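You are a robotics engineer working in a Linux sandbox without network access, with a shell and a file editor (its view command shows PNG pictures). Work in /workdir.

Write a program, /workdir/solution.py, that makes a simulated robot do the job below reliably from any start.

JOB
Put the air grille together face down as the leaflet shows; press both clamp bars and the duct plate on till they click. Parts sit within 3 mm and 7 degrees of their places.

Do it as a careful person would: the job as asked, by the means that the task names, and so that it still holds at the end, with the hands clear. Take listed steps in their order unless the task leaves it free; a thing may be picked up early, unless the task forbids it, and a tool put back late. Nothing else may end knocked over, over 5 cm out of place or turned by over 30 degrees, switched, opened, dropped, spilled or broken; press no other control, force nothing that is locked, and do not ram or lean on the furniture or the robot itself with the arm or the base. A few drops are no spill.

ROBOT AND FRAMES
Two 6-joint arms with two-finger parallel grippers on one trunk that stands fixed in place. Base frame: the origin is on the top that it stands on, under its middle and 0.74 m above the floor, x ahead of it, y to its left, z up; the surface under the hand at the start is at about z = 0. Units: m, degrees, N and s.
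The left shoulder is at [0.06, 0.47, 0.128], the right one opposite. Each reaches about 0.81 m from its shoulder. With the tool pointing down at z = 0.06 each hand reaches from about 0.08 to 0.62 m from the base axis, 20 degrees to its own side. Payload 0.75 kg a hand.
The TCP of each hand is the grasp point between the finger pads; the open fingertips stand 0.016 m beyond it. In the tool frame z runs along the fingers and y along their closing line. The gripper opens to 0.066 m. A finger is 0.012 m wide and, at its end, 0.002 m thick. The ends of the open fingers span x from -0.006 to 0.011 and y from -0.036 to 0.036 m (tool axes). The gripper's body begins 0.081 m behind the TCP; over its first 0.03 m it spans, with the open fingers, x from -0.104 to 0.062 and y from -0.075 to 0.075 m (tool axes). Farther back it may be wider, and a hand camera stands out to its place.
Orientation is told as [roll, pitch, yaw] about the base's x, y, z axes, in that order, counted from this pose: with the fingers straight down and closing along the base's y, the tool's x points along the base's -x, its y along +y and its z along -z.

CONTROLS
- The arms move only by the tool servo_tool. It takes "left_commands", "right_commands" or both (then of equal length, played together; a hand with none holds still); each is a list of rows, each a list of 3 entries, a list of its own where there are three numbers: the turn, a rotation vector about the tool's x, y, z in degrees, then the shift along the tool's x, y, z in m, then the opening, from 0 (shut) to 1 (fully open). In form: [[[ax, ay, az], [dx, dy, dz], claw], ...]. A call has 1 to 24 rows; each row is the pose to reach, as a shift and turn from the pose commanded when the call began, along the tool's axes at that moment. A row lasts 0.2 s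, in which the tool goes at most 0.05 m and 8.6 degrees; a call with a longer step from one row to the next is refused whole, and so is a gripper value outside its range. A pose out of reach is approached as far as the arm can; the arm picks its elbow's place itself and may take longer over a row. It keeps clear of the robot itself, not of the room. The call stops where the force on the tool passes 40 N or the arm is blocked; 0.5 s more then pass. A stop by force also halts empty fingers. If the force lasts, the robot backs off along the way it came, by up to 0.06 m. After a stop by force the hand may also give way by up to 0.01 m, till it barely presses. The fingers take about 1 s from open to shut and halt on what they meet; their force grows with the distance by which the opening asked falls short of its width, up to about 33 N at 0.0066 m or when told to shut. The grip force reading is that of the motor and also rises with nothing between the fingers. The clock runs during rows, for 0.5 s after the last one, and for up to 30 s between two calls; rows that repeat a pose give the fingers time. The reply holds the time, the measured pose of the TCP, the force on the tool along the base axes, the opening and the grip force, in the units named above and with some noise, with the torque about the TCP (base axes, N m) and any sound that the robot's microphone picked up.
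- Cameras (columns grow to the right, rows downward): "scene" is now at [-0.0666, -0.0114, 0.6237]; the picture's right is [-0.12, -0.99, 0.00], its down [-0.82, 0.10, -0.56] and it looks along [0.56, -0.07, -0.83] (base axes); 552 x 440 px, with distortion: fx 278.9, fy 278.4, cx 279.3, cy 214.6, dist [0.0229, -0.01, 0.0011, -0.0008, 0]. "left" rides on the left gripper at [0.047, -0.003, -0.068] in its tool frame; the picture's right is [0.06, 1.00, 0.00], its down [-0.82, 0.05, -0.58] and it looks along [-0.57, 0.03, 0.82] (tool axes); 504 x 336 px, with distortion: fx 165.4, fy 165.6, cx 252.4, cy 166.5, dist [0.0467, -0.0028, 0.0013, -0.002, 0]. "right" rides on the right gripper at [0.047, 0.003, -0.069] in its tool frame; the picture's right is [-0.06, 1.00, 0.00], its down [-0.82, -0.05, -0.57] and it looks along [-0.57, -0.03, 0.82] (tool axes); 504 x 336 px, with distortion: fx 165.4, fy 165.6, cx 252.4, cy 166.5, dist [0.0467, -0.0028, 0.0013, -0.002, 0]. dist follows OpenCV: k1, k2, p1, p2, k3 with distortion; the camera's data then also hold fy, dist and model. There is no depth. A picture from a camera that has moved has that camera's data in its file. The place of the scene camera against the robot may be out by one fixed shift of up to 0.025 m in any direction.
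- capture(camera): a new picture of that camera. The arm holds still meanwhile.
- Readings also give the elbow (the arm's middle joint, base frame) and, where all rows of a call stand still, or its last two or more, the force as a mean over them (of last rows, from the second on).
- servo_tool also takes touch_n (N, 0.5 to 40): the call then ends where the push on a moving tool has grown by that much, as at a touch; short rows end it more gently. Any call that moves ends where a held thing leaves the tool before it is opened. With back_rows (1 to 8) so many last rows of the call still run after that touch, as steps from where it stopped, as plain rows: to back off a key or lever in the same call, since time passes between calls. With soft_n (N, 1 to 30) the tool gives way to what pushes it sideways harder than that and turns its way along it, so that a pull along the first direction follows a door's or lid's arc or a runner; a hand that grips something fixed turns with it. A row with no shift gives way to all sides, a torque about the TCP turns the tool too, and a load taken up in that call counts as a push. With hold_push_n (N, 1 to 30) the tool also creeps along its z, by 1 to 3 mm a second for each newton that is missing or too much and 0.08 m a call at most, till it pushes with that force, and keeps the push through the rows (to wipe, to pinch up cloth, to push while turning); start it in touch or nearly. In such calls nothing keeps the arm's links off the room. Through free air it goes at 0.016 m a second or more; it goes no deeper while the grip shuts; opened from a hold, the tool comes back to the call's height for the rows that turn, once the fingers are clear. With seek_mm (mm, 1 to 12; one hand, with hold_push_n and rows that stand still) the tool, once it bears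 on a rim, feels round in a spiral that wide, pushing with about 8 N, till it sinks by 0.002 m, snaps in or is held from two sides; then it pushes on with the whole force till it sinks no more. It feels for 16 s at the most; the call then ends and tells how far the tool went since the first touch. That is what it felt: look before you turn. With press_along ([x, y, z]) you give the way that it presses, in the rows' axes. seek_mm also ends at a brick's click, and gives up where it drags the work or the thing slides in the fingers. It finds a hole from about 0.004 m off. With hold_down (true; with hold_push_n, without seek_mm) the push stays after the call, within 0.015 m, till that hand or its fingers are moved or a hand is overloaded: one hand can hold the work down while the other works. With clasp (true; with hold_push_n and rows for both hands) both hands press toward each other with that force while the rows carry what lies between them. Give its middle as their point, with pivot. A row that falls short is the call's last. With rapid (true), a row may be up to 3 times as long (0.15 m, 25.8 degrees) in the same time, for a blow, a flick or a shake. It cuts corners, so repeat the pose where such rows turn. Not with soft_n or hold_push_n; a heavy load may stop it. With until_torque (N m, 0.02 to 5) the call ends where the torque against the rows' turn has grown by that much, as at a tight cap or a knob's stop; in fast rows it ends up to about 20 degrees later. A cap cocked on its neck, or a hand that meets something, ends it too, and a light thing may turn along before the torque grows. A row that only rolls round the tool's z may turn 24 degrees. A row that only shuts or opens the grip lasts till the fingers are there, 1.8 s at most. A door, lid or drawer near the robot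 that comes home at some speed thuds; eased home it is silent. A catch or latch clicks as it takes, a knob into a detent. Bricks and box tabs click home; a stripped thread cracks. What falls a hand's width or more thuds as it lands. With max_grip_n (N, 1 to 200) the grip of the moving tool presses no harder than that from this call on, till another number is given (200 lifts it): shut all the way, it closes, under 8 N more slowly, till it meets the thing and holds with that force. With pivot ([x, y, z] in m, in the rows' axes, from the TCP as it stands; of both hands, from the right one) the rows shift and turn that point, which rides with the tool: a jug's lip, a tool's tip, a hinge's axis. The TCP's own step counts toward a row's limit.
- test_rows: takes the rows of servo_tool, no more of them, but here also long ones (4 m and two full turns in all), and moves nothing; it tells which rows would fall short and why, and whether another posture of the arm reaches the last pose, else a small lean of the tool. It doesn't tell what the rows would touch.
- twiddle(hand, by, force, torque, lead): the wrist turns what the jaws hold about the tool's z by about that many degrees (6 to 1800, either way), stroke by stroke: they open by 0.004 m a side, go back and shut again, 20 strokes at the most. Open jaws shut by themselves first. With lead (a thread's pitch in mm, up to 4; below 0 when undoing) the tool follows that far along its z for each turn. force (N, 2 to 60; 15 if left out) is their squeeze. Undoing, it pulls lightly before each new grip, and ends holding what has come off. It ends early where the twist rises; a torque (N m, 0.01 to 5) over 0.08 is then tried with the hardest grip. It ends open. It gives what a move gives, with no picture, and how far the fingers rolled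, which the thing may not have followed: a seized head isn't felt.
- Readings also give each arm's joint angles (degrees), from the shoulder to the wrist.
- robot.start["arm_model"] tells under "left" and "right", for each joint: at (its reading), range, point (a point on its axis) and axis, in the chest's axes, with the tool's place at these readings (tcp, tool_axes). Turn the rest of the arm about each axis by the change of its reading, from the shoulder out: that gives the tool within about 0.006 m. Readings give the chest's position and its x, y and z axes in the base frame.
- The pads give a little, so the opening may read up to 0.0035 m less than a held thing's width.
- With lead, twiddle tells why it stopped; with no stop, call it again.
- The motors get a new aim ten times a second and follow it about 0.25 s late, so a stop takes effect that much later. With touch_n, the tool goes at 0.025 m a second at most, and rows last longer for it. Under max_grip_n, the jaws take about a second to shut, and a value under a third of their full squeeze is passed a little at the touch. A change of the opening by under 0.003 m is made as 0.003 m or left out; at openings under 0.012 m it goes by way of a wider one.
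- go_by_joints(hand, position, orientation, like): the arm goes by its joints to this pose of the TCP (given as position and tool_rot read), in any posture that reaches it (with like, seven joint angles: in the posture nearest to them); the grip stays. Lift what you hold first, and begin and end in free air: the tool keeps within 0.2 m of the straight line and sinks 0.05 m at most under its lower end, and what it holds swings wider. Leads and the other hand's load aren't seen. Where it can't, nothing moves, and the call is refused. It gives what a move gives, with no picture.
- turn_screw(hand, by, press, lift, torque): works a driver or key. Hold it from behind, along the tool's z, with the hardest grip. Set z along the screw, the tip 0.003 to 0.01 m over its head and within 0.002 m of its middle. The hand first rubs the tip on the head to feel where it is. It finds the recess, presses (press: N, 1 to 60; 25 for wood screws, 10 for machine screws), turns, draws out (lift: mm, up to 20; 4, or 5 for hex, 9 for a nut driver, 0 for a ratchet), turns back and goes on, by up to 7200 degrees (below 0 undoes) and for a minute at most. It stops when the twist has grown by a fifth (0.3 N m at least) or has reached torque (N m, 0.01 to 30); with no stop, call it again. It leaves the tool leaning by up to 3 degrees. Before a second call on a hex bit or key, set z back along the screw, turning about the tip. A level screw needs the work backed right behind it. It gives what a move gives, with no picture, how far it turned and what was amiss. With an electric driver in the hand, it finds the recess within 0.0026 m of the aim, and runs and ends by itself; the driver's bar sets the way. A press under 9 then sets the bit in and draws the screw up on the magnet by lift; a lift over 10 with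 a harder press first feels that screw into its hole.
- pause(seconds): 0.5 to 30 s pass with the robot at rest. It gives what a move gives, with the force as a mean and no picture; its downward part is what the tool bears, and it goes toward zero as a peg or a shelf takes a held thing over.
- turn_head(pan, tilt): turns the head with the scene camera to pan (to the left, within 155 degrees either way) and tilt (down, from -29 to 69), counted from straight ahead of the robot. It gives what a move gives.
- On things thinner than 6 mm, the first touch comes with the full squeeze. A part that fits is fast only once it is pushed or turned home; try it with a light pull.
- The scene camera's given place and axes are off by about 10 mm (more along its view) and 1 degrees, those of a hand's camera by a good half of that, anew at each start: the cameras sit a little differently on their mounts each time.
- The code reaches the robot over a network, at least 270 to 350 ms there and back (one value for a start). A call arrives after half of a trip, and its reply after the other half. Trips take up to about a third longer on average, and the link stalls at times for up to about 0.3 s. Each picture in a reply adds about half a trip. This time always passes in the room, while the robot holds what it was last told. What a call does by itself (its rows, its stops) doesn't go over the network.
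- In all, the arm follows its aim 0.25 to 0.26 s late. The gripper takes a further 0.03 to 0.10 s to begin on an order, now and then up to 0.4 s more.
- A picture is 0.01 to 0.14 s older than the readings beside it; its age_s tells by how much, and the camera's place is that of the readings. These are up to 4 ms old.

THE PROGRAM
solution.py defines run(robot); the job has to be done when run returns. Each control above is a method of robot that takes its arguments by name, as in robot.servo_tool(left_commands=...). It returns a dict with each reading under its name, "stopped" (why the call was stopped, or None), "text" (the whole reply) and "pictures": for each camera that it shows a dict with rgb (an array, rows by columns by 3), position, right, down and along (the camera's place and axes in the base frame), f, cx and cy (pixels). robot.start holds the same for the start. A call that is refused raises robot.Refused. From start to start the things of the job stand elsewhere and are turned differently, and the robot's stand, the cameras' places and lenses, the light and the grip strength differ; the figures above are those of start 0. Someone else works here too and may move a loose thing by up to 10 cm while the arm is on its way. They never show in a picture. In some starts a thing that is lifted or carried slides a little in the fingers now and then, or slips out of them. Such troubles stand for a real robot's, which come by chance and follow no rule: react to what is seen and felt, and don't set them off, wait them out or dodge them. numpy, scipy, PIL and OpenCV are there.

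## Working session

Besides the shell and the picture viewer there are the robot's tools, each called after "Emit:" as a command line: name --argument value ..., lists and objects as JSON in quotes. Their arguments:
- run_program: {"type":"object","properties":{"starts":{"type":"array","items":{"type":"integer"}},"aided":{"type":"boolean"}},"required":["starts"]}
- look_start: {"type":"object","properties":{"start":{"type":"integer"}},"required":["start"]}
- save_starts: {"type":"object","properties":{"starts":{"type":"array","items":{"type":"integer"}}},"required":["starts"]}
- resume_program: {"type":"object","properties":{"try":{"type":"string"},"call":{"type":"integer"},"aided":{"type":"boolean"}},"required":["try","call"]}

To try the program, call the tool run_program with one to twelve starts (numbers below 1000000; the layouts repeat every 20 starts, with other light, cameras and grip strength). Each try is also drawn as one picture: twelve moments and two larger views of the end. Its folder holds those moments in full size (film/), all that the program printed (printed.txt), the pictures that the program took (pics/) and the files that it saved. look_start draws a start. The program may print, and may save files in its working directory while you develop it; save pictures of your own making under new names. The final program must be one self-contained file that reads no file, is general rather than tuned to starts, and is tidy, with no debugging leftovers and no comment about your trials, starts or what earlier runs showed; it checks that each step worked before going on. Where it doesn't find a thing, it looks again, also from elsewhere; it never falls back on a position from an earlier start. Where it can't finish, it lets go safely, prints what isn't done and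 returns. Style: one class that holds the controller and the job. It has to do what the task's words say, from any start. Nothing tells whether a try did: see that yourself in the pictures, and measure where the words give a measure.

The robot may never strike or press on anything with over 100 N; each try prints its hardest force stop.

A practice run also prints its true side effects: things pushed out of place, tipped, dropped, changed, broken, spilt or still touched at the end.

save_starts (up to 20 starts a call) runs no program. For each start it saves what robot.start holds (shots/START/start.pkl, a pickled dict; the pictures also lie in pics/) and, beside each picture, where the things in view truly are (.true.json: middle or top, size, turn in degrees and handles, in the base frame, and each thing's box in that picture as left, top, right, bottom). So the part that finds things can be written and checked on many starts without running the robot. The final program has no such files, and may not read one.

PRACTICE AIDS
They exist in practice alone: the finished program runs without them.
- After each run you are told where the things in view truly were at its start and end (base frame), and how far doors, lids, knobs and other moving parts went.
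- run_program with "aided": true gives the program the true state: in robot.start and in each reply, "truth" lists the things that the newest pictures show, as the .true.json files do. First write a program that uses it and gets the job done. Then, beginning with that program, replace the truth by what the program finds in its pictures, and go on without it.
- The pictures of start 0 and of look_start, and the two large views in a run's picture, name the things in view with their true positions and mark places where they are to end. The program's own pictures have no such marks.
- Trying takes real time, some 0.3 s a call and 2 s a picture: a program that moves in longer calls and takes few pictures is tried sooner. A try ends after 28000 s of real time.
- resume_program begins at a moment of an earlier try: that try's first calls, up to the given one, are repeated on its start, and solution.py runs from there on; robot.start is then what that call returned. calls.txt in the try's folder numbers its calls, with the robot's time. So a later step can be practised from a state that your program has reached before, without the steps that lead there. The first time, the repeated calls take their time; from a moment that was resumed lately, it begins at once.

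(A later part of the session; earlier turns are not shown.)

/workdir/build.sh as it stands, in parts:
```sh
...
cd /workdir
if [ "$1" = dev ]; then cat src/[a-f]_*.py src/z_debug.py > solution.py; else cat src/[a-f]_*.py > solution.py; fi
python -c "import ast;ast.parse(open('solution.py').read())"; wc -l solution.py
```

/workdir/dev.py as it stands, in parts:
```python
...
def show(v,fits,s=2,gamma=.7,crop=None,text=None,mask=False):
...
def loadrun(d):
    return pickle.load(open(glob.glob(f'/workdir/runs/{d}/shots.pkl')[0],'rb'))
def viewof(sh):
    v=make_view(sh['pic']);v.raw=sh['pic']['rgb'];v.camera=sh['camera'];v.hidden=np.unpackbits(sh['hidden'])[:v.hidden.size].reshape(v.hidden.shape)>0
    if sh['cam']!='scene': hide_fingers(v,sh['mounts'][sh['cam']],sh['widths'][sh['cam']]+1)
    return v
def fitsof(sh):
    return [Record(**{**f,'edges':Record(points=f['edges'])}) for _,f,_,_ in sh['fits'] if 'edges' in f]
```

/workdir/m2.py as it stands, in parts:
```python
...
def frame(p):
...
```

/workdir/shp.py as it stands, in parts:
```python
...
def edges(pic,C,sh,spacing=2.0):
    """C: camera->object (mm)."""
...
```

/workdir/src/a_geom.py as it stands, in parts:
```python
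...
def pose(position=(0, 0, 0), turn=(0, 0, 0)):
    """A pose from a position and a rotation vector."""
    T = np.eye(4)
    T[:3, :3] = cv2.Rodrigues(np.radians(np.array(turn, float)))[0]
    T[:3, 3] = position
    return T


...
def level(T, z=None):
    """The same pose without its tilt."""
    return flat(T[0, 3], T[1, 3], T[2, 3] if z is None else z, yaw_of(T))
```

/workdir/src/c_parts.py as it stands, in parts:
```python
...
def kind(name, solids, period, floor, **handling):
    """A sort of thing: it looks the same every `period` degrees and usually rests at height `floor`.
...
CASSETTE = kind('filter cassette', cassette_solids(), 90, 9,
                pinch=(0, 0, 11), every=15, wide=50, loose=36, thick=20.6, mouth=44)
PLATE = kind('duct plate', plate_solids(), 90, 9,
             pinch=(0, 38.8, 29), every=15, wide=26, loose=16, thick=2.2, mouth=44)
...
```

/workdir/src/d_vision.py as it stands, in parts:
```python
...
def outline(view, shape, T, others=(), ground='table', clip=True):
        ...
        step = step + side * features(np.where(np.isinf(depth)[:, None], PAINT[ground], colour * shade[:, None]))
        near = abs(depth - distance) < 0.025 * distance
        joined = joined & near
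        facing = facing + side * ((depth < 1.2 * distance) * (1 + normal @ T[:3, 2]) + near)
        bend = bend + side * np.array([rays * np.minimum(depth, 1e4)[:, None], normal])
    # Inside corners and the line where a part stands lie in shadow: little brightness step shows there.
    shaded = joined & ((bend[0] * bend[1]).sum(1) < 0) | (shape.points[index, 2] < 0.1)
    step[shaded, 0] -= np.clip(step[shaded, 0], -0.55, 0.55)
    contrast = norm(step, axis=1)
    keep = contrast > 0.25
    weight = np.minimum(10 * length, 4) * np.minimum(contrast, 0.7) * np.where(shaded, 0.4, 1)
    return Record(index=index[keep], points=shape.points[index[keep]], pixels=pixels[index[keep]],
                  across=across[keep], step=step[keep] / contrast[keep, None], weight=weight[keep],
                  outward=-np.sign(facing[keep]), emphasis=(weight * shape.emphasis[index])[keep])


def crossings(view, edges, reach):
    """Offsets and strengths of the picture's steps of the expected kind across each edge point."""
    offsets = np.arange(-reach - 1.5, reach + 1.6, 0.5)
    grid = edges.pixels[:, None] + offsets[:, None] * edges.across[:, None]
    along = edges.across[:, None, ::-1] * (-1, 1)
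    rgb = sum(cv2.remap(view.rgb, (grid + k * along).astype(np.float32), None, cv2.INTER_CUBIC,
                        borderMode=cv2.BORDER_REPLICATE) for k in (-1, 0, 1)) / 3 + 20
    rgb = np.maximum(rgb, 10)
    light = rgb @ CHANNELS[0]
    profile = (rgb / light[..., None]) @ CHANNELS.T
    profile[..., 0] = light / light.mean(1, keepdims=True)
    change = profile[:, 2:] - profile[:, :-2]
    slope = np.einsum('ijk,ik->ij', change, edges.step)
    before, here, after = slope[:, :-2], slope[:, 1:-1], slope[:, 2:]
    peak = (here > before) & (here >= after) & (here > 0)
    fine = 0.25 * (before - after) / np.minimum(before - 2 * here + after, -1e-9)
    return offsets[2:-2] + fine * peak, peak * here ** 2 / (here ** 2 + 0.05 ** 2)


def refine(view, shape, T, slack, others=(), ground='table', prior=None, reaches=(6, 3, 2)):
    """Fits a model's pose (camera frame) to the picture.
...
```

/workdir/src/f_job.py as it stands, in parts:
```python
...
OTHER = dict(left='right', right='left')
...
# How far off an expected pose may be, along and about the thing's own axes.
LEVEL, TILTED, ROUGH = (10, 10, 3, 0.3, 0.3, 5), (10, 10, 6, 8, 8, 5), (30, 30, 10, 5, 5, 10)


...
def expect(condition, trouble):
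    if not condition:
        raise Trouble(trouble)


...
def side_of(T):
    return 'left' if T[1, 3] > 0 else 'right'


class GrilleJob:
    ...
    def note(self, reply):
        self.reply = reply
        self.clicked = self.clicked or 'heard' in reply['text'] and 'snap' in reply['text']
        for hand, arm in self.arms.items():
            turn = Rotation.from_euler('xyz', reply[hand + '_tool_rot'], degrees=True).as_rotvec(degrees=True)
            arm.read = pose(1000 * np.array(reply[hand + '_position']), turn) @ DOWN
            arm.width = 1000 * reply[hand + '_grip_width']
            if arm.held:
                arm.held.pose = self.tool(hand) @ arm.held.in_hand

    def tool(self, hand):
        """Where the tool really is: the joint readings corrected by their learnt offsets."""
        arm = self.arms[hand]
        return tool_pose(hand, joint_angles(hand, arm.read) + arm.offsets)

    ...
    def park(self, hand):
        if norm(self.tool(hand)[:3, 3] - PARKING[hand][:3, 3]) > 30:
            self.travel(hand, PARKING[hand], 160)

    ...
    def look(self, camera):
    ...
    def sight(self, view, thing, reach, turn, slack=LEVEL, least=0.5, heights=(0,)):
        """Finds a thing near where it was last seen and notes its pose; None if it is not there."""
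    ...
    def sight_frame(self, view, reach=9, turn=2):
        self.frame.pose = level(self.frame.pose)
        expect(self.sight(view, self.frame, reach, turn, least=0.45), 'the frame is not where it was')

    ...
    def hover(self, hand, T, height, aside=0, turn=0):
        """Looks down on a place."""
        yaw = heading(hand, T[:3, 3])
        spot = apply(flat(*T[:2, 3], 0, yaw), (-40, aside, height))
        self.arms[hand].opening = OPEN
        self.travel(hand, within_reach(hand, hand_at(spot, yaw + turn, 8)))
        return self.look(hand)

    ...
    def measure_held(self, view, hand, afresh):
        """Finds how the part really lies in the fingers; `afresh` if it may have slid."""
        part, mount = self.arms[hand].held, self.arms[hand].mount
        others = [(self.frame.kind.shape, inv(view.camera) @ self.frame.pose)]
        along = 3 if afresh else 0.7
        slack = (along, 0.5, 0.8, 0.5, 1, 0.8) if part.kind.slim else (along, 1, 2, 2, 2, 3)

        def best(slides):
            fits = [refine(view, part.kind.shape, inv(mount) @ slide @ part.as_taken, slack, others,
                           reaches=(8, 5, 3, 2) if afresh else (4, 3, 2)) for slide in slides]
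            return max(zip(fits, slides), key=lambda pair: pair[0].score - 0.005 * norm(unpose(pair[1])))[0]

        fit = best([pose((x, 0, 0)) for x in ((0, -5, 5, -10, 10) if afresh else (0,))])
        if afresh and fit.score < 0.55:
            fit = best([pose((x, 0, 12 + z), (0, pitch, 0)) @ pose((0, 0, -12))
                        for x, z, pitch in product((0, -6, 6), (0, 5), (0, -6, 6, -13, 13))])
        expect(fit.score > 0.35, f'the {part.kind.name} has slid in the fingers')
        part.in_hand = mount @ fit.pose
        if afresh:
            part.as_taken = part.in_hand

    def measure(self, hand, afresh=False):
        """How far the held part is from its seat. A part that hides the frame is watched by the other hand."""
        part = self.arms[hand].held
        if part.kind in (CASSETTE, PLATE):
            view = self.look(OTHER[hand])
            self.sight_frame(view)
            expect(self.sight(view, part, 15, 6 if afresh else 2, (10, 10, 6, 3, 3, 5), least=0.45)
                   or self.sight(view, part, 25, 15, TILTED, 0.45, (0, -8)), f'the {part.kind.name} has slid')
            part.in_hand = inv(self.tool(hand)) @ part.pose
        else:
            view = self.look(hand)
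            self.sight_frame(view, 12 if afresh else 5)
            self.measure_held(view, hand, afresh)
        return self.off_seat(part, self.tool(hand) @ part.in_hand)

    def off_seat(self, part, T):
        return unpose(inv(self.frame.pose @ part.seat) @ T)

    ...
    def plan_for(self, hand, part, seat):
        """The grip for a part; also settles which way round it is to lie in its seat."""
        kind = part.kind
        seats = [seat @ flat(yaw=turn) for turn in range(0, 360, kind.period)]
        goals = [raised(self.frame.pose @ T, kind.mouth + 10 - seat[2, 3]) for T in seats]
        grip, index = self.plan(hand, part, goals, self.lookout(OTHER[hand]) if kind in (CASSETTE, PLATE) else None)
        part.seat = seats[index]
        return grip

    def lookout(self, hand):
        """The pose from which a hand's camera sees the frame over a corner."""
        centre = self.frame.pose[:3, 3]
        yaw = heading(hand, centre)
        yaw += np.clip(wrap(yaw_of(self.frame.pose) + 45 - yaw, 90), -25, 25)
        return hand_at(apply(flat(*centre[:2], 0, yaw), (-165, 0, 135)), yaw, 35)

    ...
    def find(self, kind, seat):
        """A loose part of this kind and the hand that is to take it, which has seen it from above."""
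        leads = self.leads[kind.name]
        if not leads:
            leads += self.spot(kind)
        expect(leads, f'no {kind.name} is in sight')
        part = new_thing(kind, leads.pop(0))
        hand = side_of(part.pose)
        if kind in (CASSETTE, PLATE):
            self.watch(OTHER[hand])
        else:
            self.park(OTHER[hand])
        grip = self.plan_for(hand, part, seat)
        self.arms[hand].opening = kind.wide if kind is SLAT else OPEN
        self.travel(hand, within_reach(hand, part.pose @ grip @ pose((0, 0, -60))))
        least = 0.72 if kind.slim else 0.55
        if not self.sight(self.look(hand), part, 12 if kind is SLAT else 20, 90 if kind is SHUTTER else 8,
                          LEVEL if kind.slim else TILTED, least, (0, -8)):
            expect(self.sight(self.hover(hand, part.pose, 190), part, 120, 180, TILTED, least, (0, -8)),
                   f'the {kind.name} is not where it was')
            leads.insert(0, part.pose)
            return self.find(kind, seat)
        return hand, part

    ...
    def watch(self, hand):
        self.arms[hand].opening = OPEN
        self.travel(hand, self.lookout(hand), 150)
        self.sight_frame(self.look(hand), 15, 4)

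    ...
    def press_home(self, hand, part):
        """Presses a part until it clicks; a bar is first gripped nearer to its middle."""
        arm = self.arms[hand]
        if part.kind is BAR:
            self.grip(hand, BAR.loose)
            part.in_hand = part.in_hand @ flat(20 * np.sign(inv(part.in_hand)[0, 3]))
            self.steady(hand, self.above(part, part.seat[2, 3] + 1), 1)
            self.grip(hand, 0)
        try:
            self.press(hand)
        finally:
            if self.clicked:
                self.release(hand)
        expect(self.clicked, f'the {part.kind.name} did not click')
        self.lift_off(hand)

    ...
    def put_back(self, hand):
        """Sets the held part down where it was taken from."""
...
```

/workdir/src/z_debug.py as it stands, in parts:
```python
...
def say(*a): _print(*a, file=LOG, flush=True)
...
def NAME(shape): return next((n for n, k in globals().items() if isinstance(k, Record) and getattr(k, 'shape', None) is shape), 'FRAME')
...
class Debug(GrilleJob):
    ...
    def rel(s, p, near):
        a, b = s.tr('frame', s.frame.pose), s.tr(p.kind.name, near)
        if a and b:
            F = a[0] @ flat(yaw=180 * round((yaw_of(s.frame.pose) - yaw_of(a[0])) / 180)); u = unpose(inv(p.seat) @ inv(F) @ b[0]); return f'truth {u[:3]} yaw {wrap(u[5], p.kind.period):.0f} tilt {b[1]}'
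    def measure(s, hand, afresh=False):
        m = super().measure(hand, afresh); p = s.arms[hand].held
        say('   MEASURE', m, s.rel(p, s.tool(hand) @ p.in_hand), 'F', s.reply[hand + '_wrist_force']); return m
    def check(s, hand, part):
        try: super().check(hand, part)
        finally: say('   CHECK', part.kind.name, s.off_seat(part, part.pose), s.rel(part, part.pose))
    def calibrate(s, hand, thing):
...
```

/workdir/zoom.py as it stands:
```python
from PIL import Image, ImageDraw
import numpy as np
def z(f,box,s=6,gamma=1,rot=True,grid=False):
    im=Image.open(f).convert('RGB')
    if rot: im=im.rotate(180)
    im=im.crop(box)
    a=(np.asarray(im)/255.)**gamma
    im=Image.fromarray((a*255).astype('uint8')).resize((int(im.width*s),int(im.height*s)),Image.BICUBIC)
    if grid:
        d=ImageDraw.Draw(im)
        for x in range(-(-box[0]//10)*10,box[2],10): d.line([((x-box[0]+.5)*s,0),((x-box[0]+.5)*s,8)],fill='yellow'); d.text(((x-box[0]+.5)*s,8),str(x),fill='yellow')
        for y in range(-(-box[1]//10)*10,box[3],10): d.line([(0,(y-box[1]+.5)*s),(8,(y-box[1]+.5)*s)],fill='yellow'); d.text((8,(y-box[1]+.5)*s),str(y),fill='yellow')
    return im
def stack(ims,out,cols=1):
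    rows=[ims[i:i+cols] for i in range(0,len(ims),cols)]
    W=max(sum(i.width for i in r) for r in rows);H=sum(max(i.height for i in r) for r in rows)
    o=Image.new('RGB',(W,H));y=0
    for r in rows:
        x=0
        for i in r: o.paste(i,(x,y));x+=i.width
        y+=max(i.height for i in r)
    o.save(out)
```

View /workdir/v/a.png

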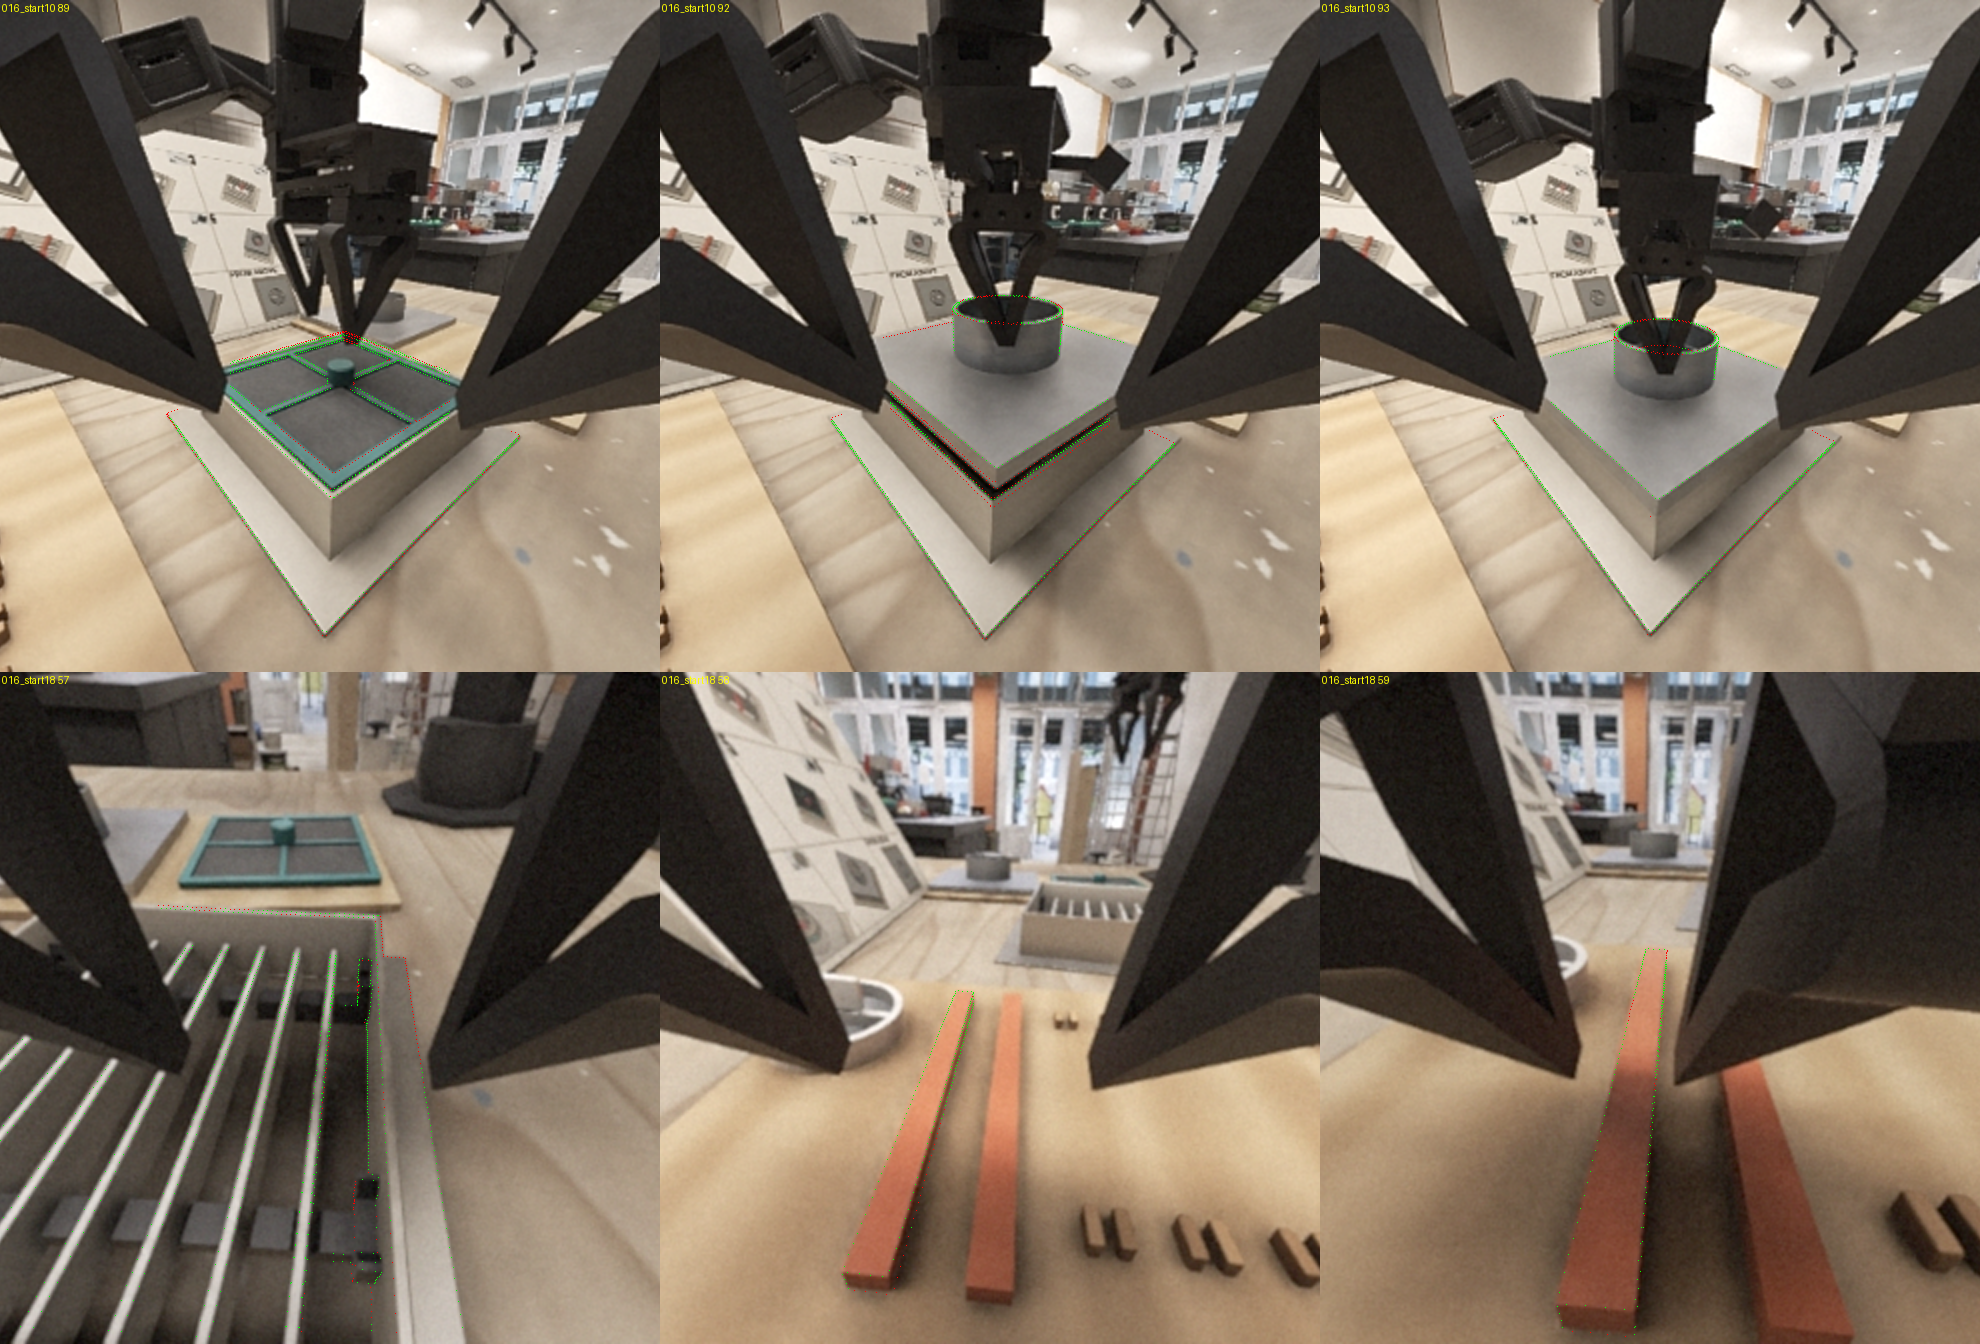

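```bash
cd /workdir; cat > u2.py <<'E'
from dev import *
ims=[]
for r,ids,crop,s in (('016_start18',(60,61,63),(190,0,320,130),4),('016_start1',(18,23,29),(190,0,320,336),3)):
    S=loadrun(r)
    for i in ids:
        ims.append(show(viewof(S[i]),fitsof(S[i])[-1:],s=s,gamma=.8,crop=crop,text=f'{r} {i}'))
stack(ims[:3],'v/a.png',3);stack(ims[3:],'v/b.png',3)
E
python u2.py
```

```text
(no output)
```

View /workdir/v/a.png

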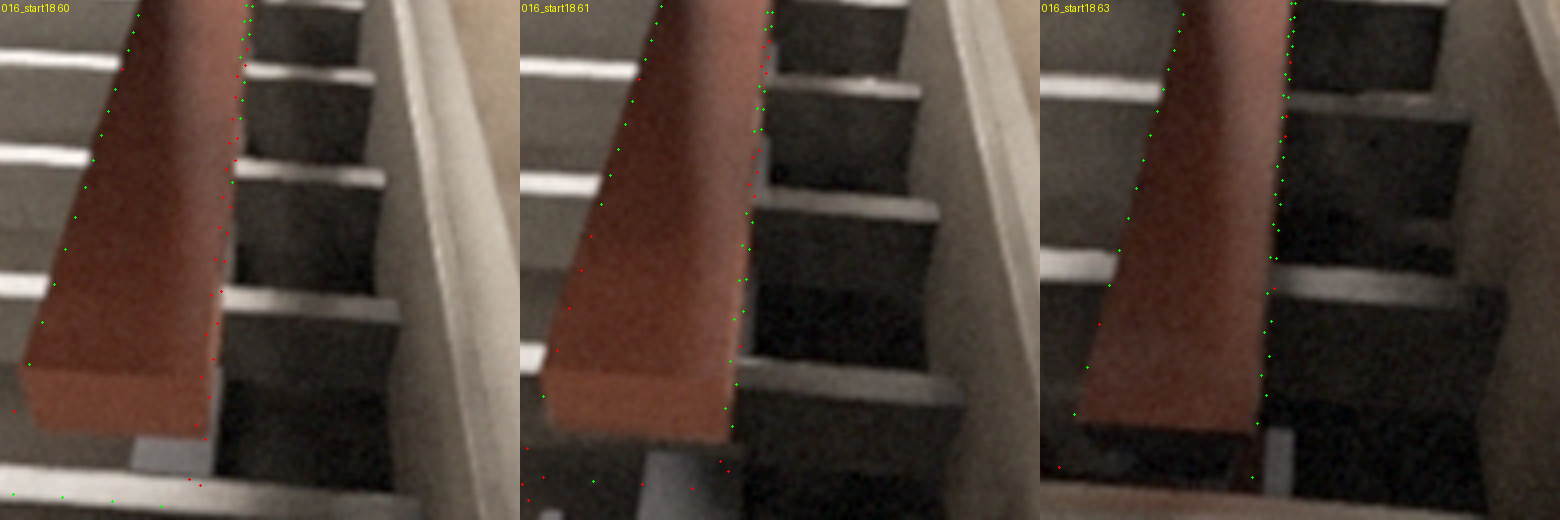

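View /workdir/v/b.png

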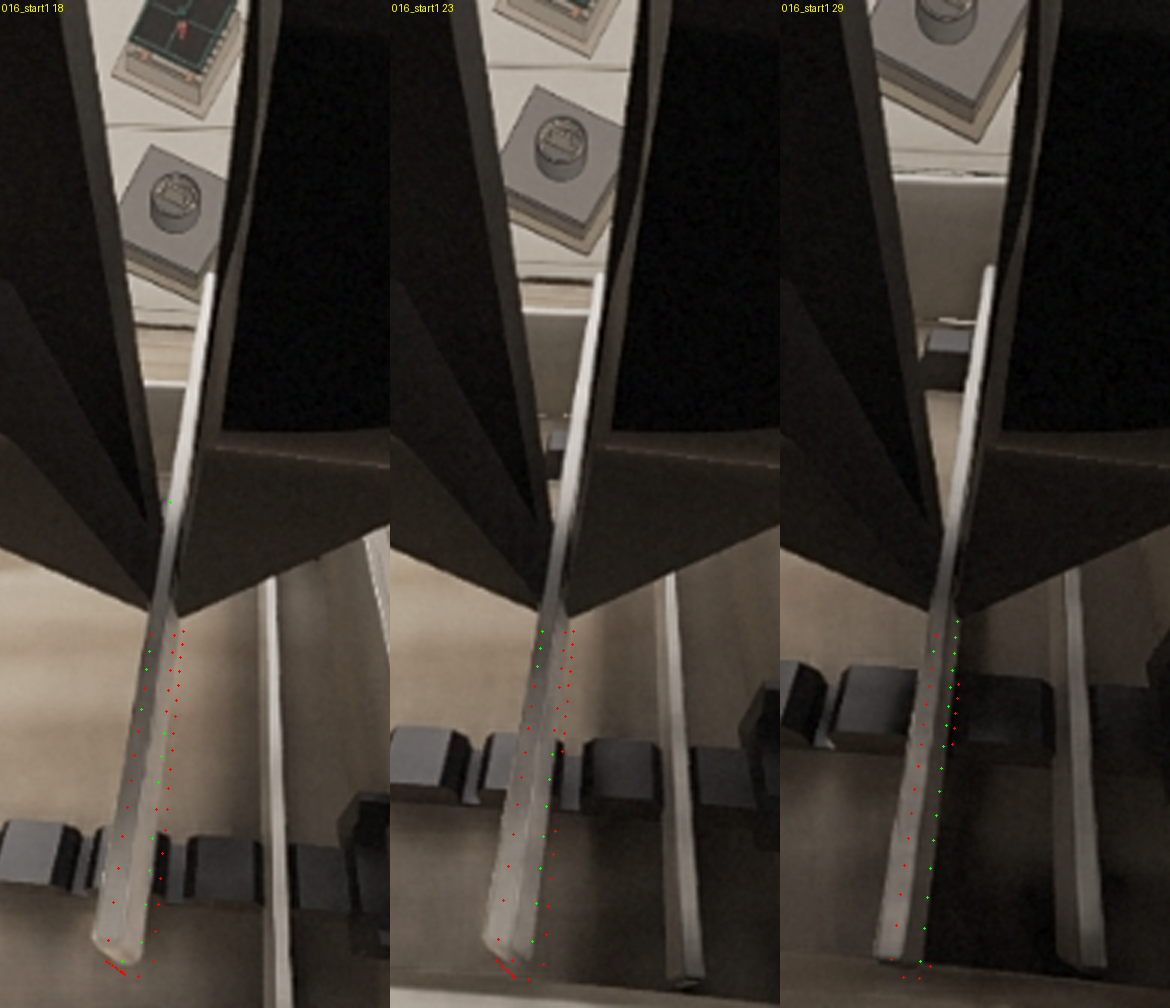

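```bash
cd /workdir; cp -r src src_v2; python - <<'E'
import re
def sub(f,a,b):
    s=open(f).read(); assert s.count(a)==1,(f,a,s.count(a)); open(f,'w').write(s.replace(a,b))
V='src/d_vision.py'; J='src/f_job.py'
sub(V,"""    contrast = norm(step, axis=1)
""","""    # The outline of an orange or teal part is told by its colour alone.
    coloured = abs(step[:, 1]) > 0.8
    step[coloured, 0] = 0
    contrast = norm(step, axis=1)
""")
sub(V,"""                  outward=-np.sign(facing[keep]), emphasis=(weight * shape.emphasis[index])[keep])""",
"""                  outward=-np.sign(facing[keep]), emphasis=(weight * shape.emphasis[index])[keep],
                  faint=np.where(coloured, 0.1, 0.05)[keep, None])""")
sub(V,"(here ** 2 + 0.05 ** 2)\n\n\ndef refine","(here ** 2 + edges.faint ** 2)\n\n\ndef refine")
sub(J,"""        if afresh and fit.score < 0.55:
            fit = best([pose((x, 0, 12 + z), (0, pitch, 0)) @ pose((0, 0, -12))
                        for x, z, pitch in product((0, -6, 6), (0, 5), (0, -6, 6, -13, 13))])
        expect(fit.score > 0.35, f'the {part.kind.name} has slid in the fingers')
""","""        if afresh and fit.score < 0.4:
            fit = best([pose((x, 0, 12 + z), (0, pitch, 0)) @ pose((0, 0, -12))
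                        for x, z, pitch in product((0, -6, 6), (0, 5), (0, -6, 6, -13, 13))])
        expect(fit.score > 0.35 or not afresh, f'the {part.kind.name} has slid in the fingers')
""")
sub(J,"""            view = self.look(OTHER[hand])
            self.sight_frame(view)
""","""            view = self.look(OTHER[hand])
            expect(self.sight(view, self.frame, 6, 2, SLID, 0.4), 'the frame is not where it was')
""")
sub(J,"LEVEL, TILTED, ROUGH = (10, 10, 3, 0.3, 0.3, 5), (10, 10, 6, 8, 8, 5), (30, 30, 10, 5, 5, 10)",
"LEVEL, TILTED, ROUGH = (10, 10, 3, 0.3, 0.3, 5), (10, 10, 6, 8, 8, 5), (30, 30, 10, 5, 5, 10)\nSLID = (3, 3, 0.05, 0.03, 0.03, 2)")
sub(J,"self.lookout(OTHER[hand]) if kind in (CASSETTE, PLATE) else None)","self.lookout(OTHER[hand]))")
sub(J,"""        if kind in (CASSETTE, PLATE):
            self.watch(OTHER[hand])
        else:
            self.park(OTHER[hand])
        grip = self.plan_for(hand, part, seat)
""","""        if kind in (CASSETTE, PLATE) or norm(self.tool(OTHER[hand])[:3, 3] - self.lookout(OTHER[hand])[:3, 3]) > 20:
            if norm(self.tool(hand)[:2, 3] - self.frame.pose[:2, 3]) < 200:
                self.park(hand)
            self.watch(OTHER[hand])
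        grip = self.plan_for(hand, part, seat)
""")
sub(J,"""            if arm.held:
                self.put_back(hand)
""","""            if arm.held:
                self.put_back(hand)
        hand = side_of(self.frame.pose)
        self.park(OTHER[hand])
        self.frame.pose = level(self.frame.pose, 0)
        expect(self.sight(self.hover(hand, self.frame.pose, 200), self.frame, 110, 45, least=0.45), 'the frame is lost')
""")
D='src/z_debug.py'
sub(D,"""'F', s.reply[hand + '_wrist_force']); return m""","""'F', s.reply[hand + '_wrist_force'])
        if p.kind not in (CASSETTE, PLATE):
            s.look(OTHER[hand]); SHOTS[-1]['side'] = dict(kind=NAME(p.kind.shape), frame=s.frame.pose, seat=p.seat, part=s.tool(hand) @ p.in_hand, afresh=afresh, fitted=[(NAME(q.kind.shape), q.seat) for q in s.fitted])
        return m""")
sub(D,"""        finally: say('   CHECK', part.kind.name, s.off_seat(part, part.pose), s.rel(part, part.pose))""",
"""        finally:
            say('   CHECK', part.kind.name, s.off_seat(part, part.pose), s.rel(part, part.pose))
            s.look(OTHER[hand]); SHOTS[-1]['side'] = dict(kind=NAME(part.kind.shape), frame=s.frame.pose, seat=part.seat, part=part.pose, afresh='check', fitted=[(NAME(q.kind.shape), q.seat) for q in s.fitted if q is not part])""")
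E
./build.sh dev
```

```text
1236 solution.py
```

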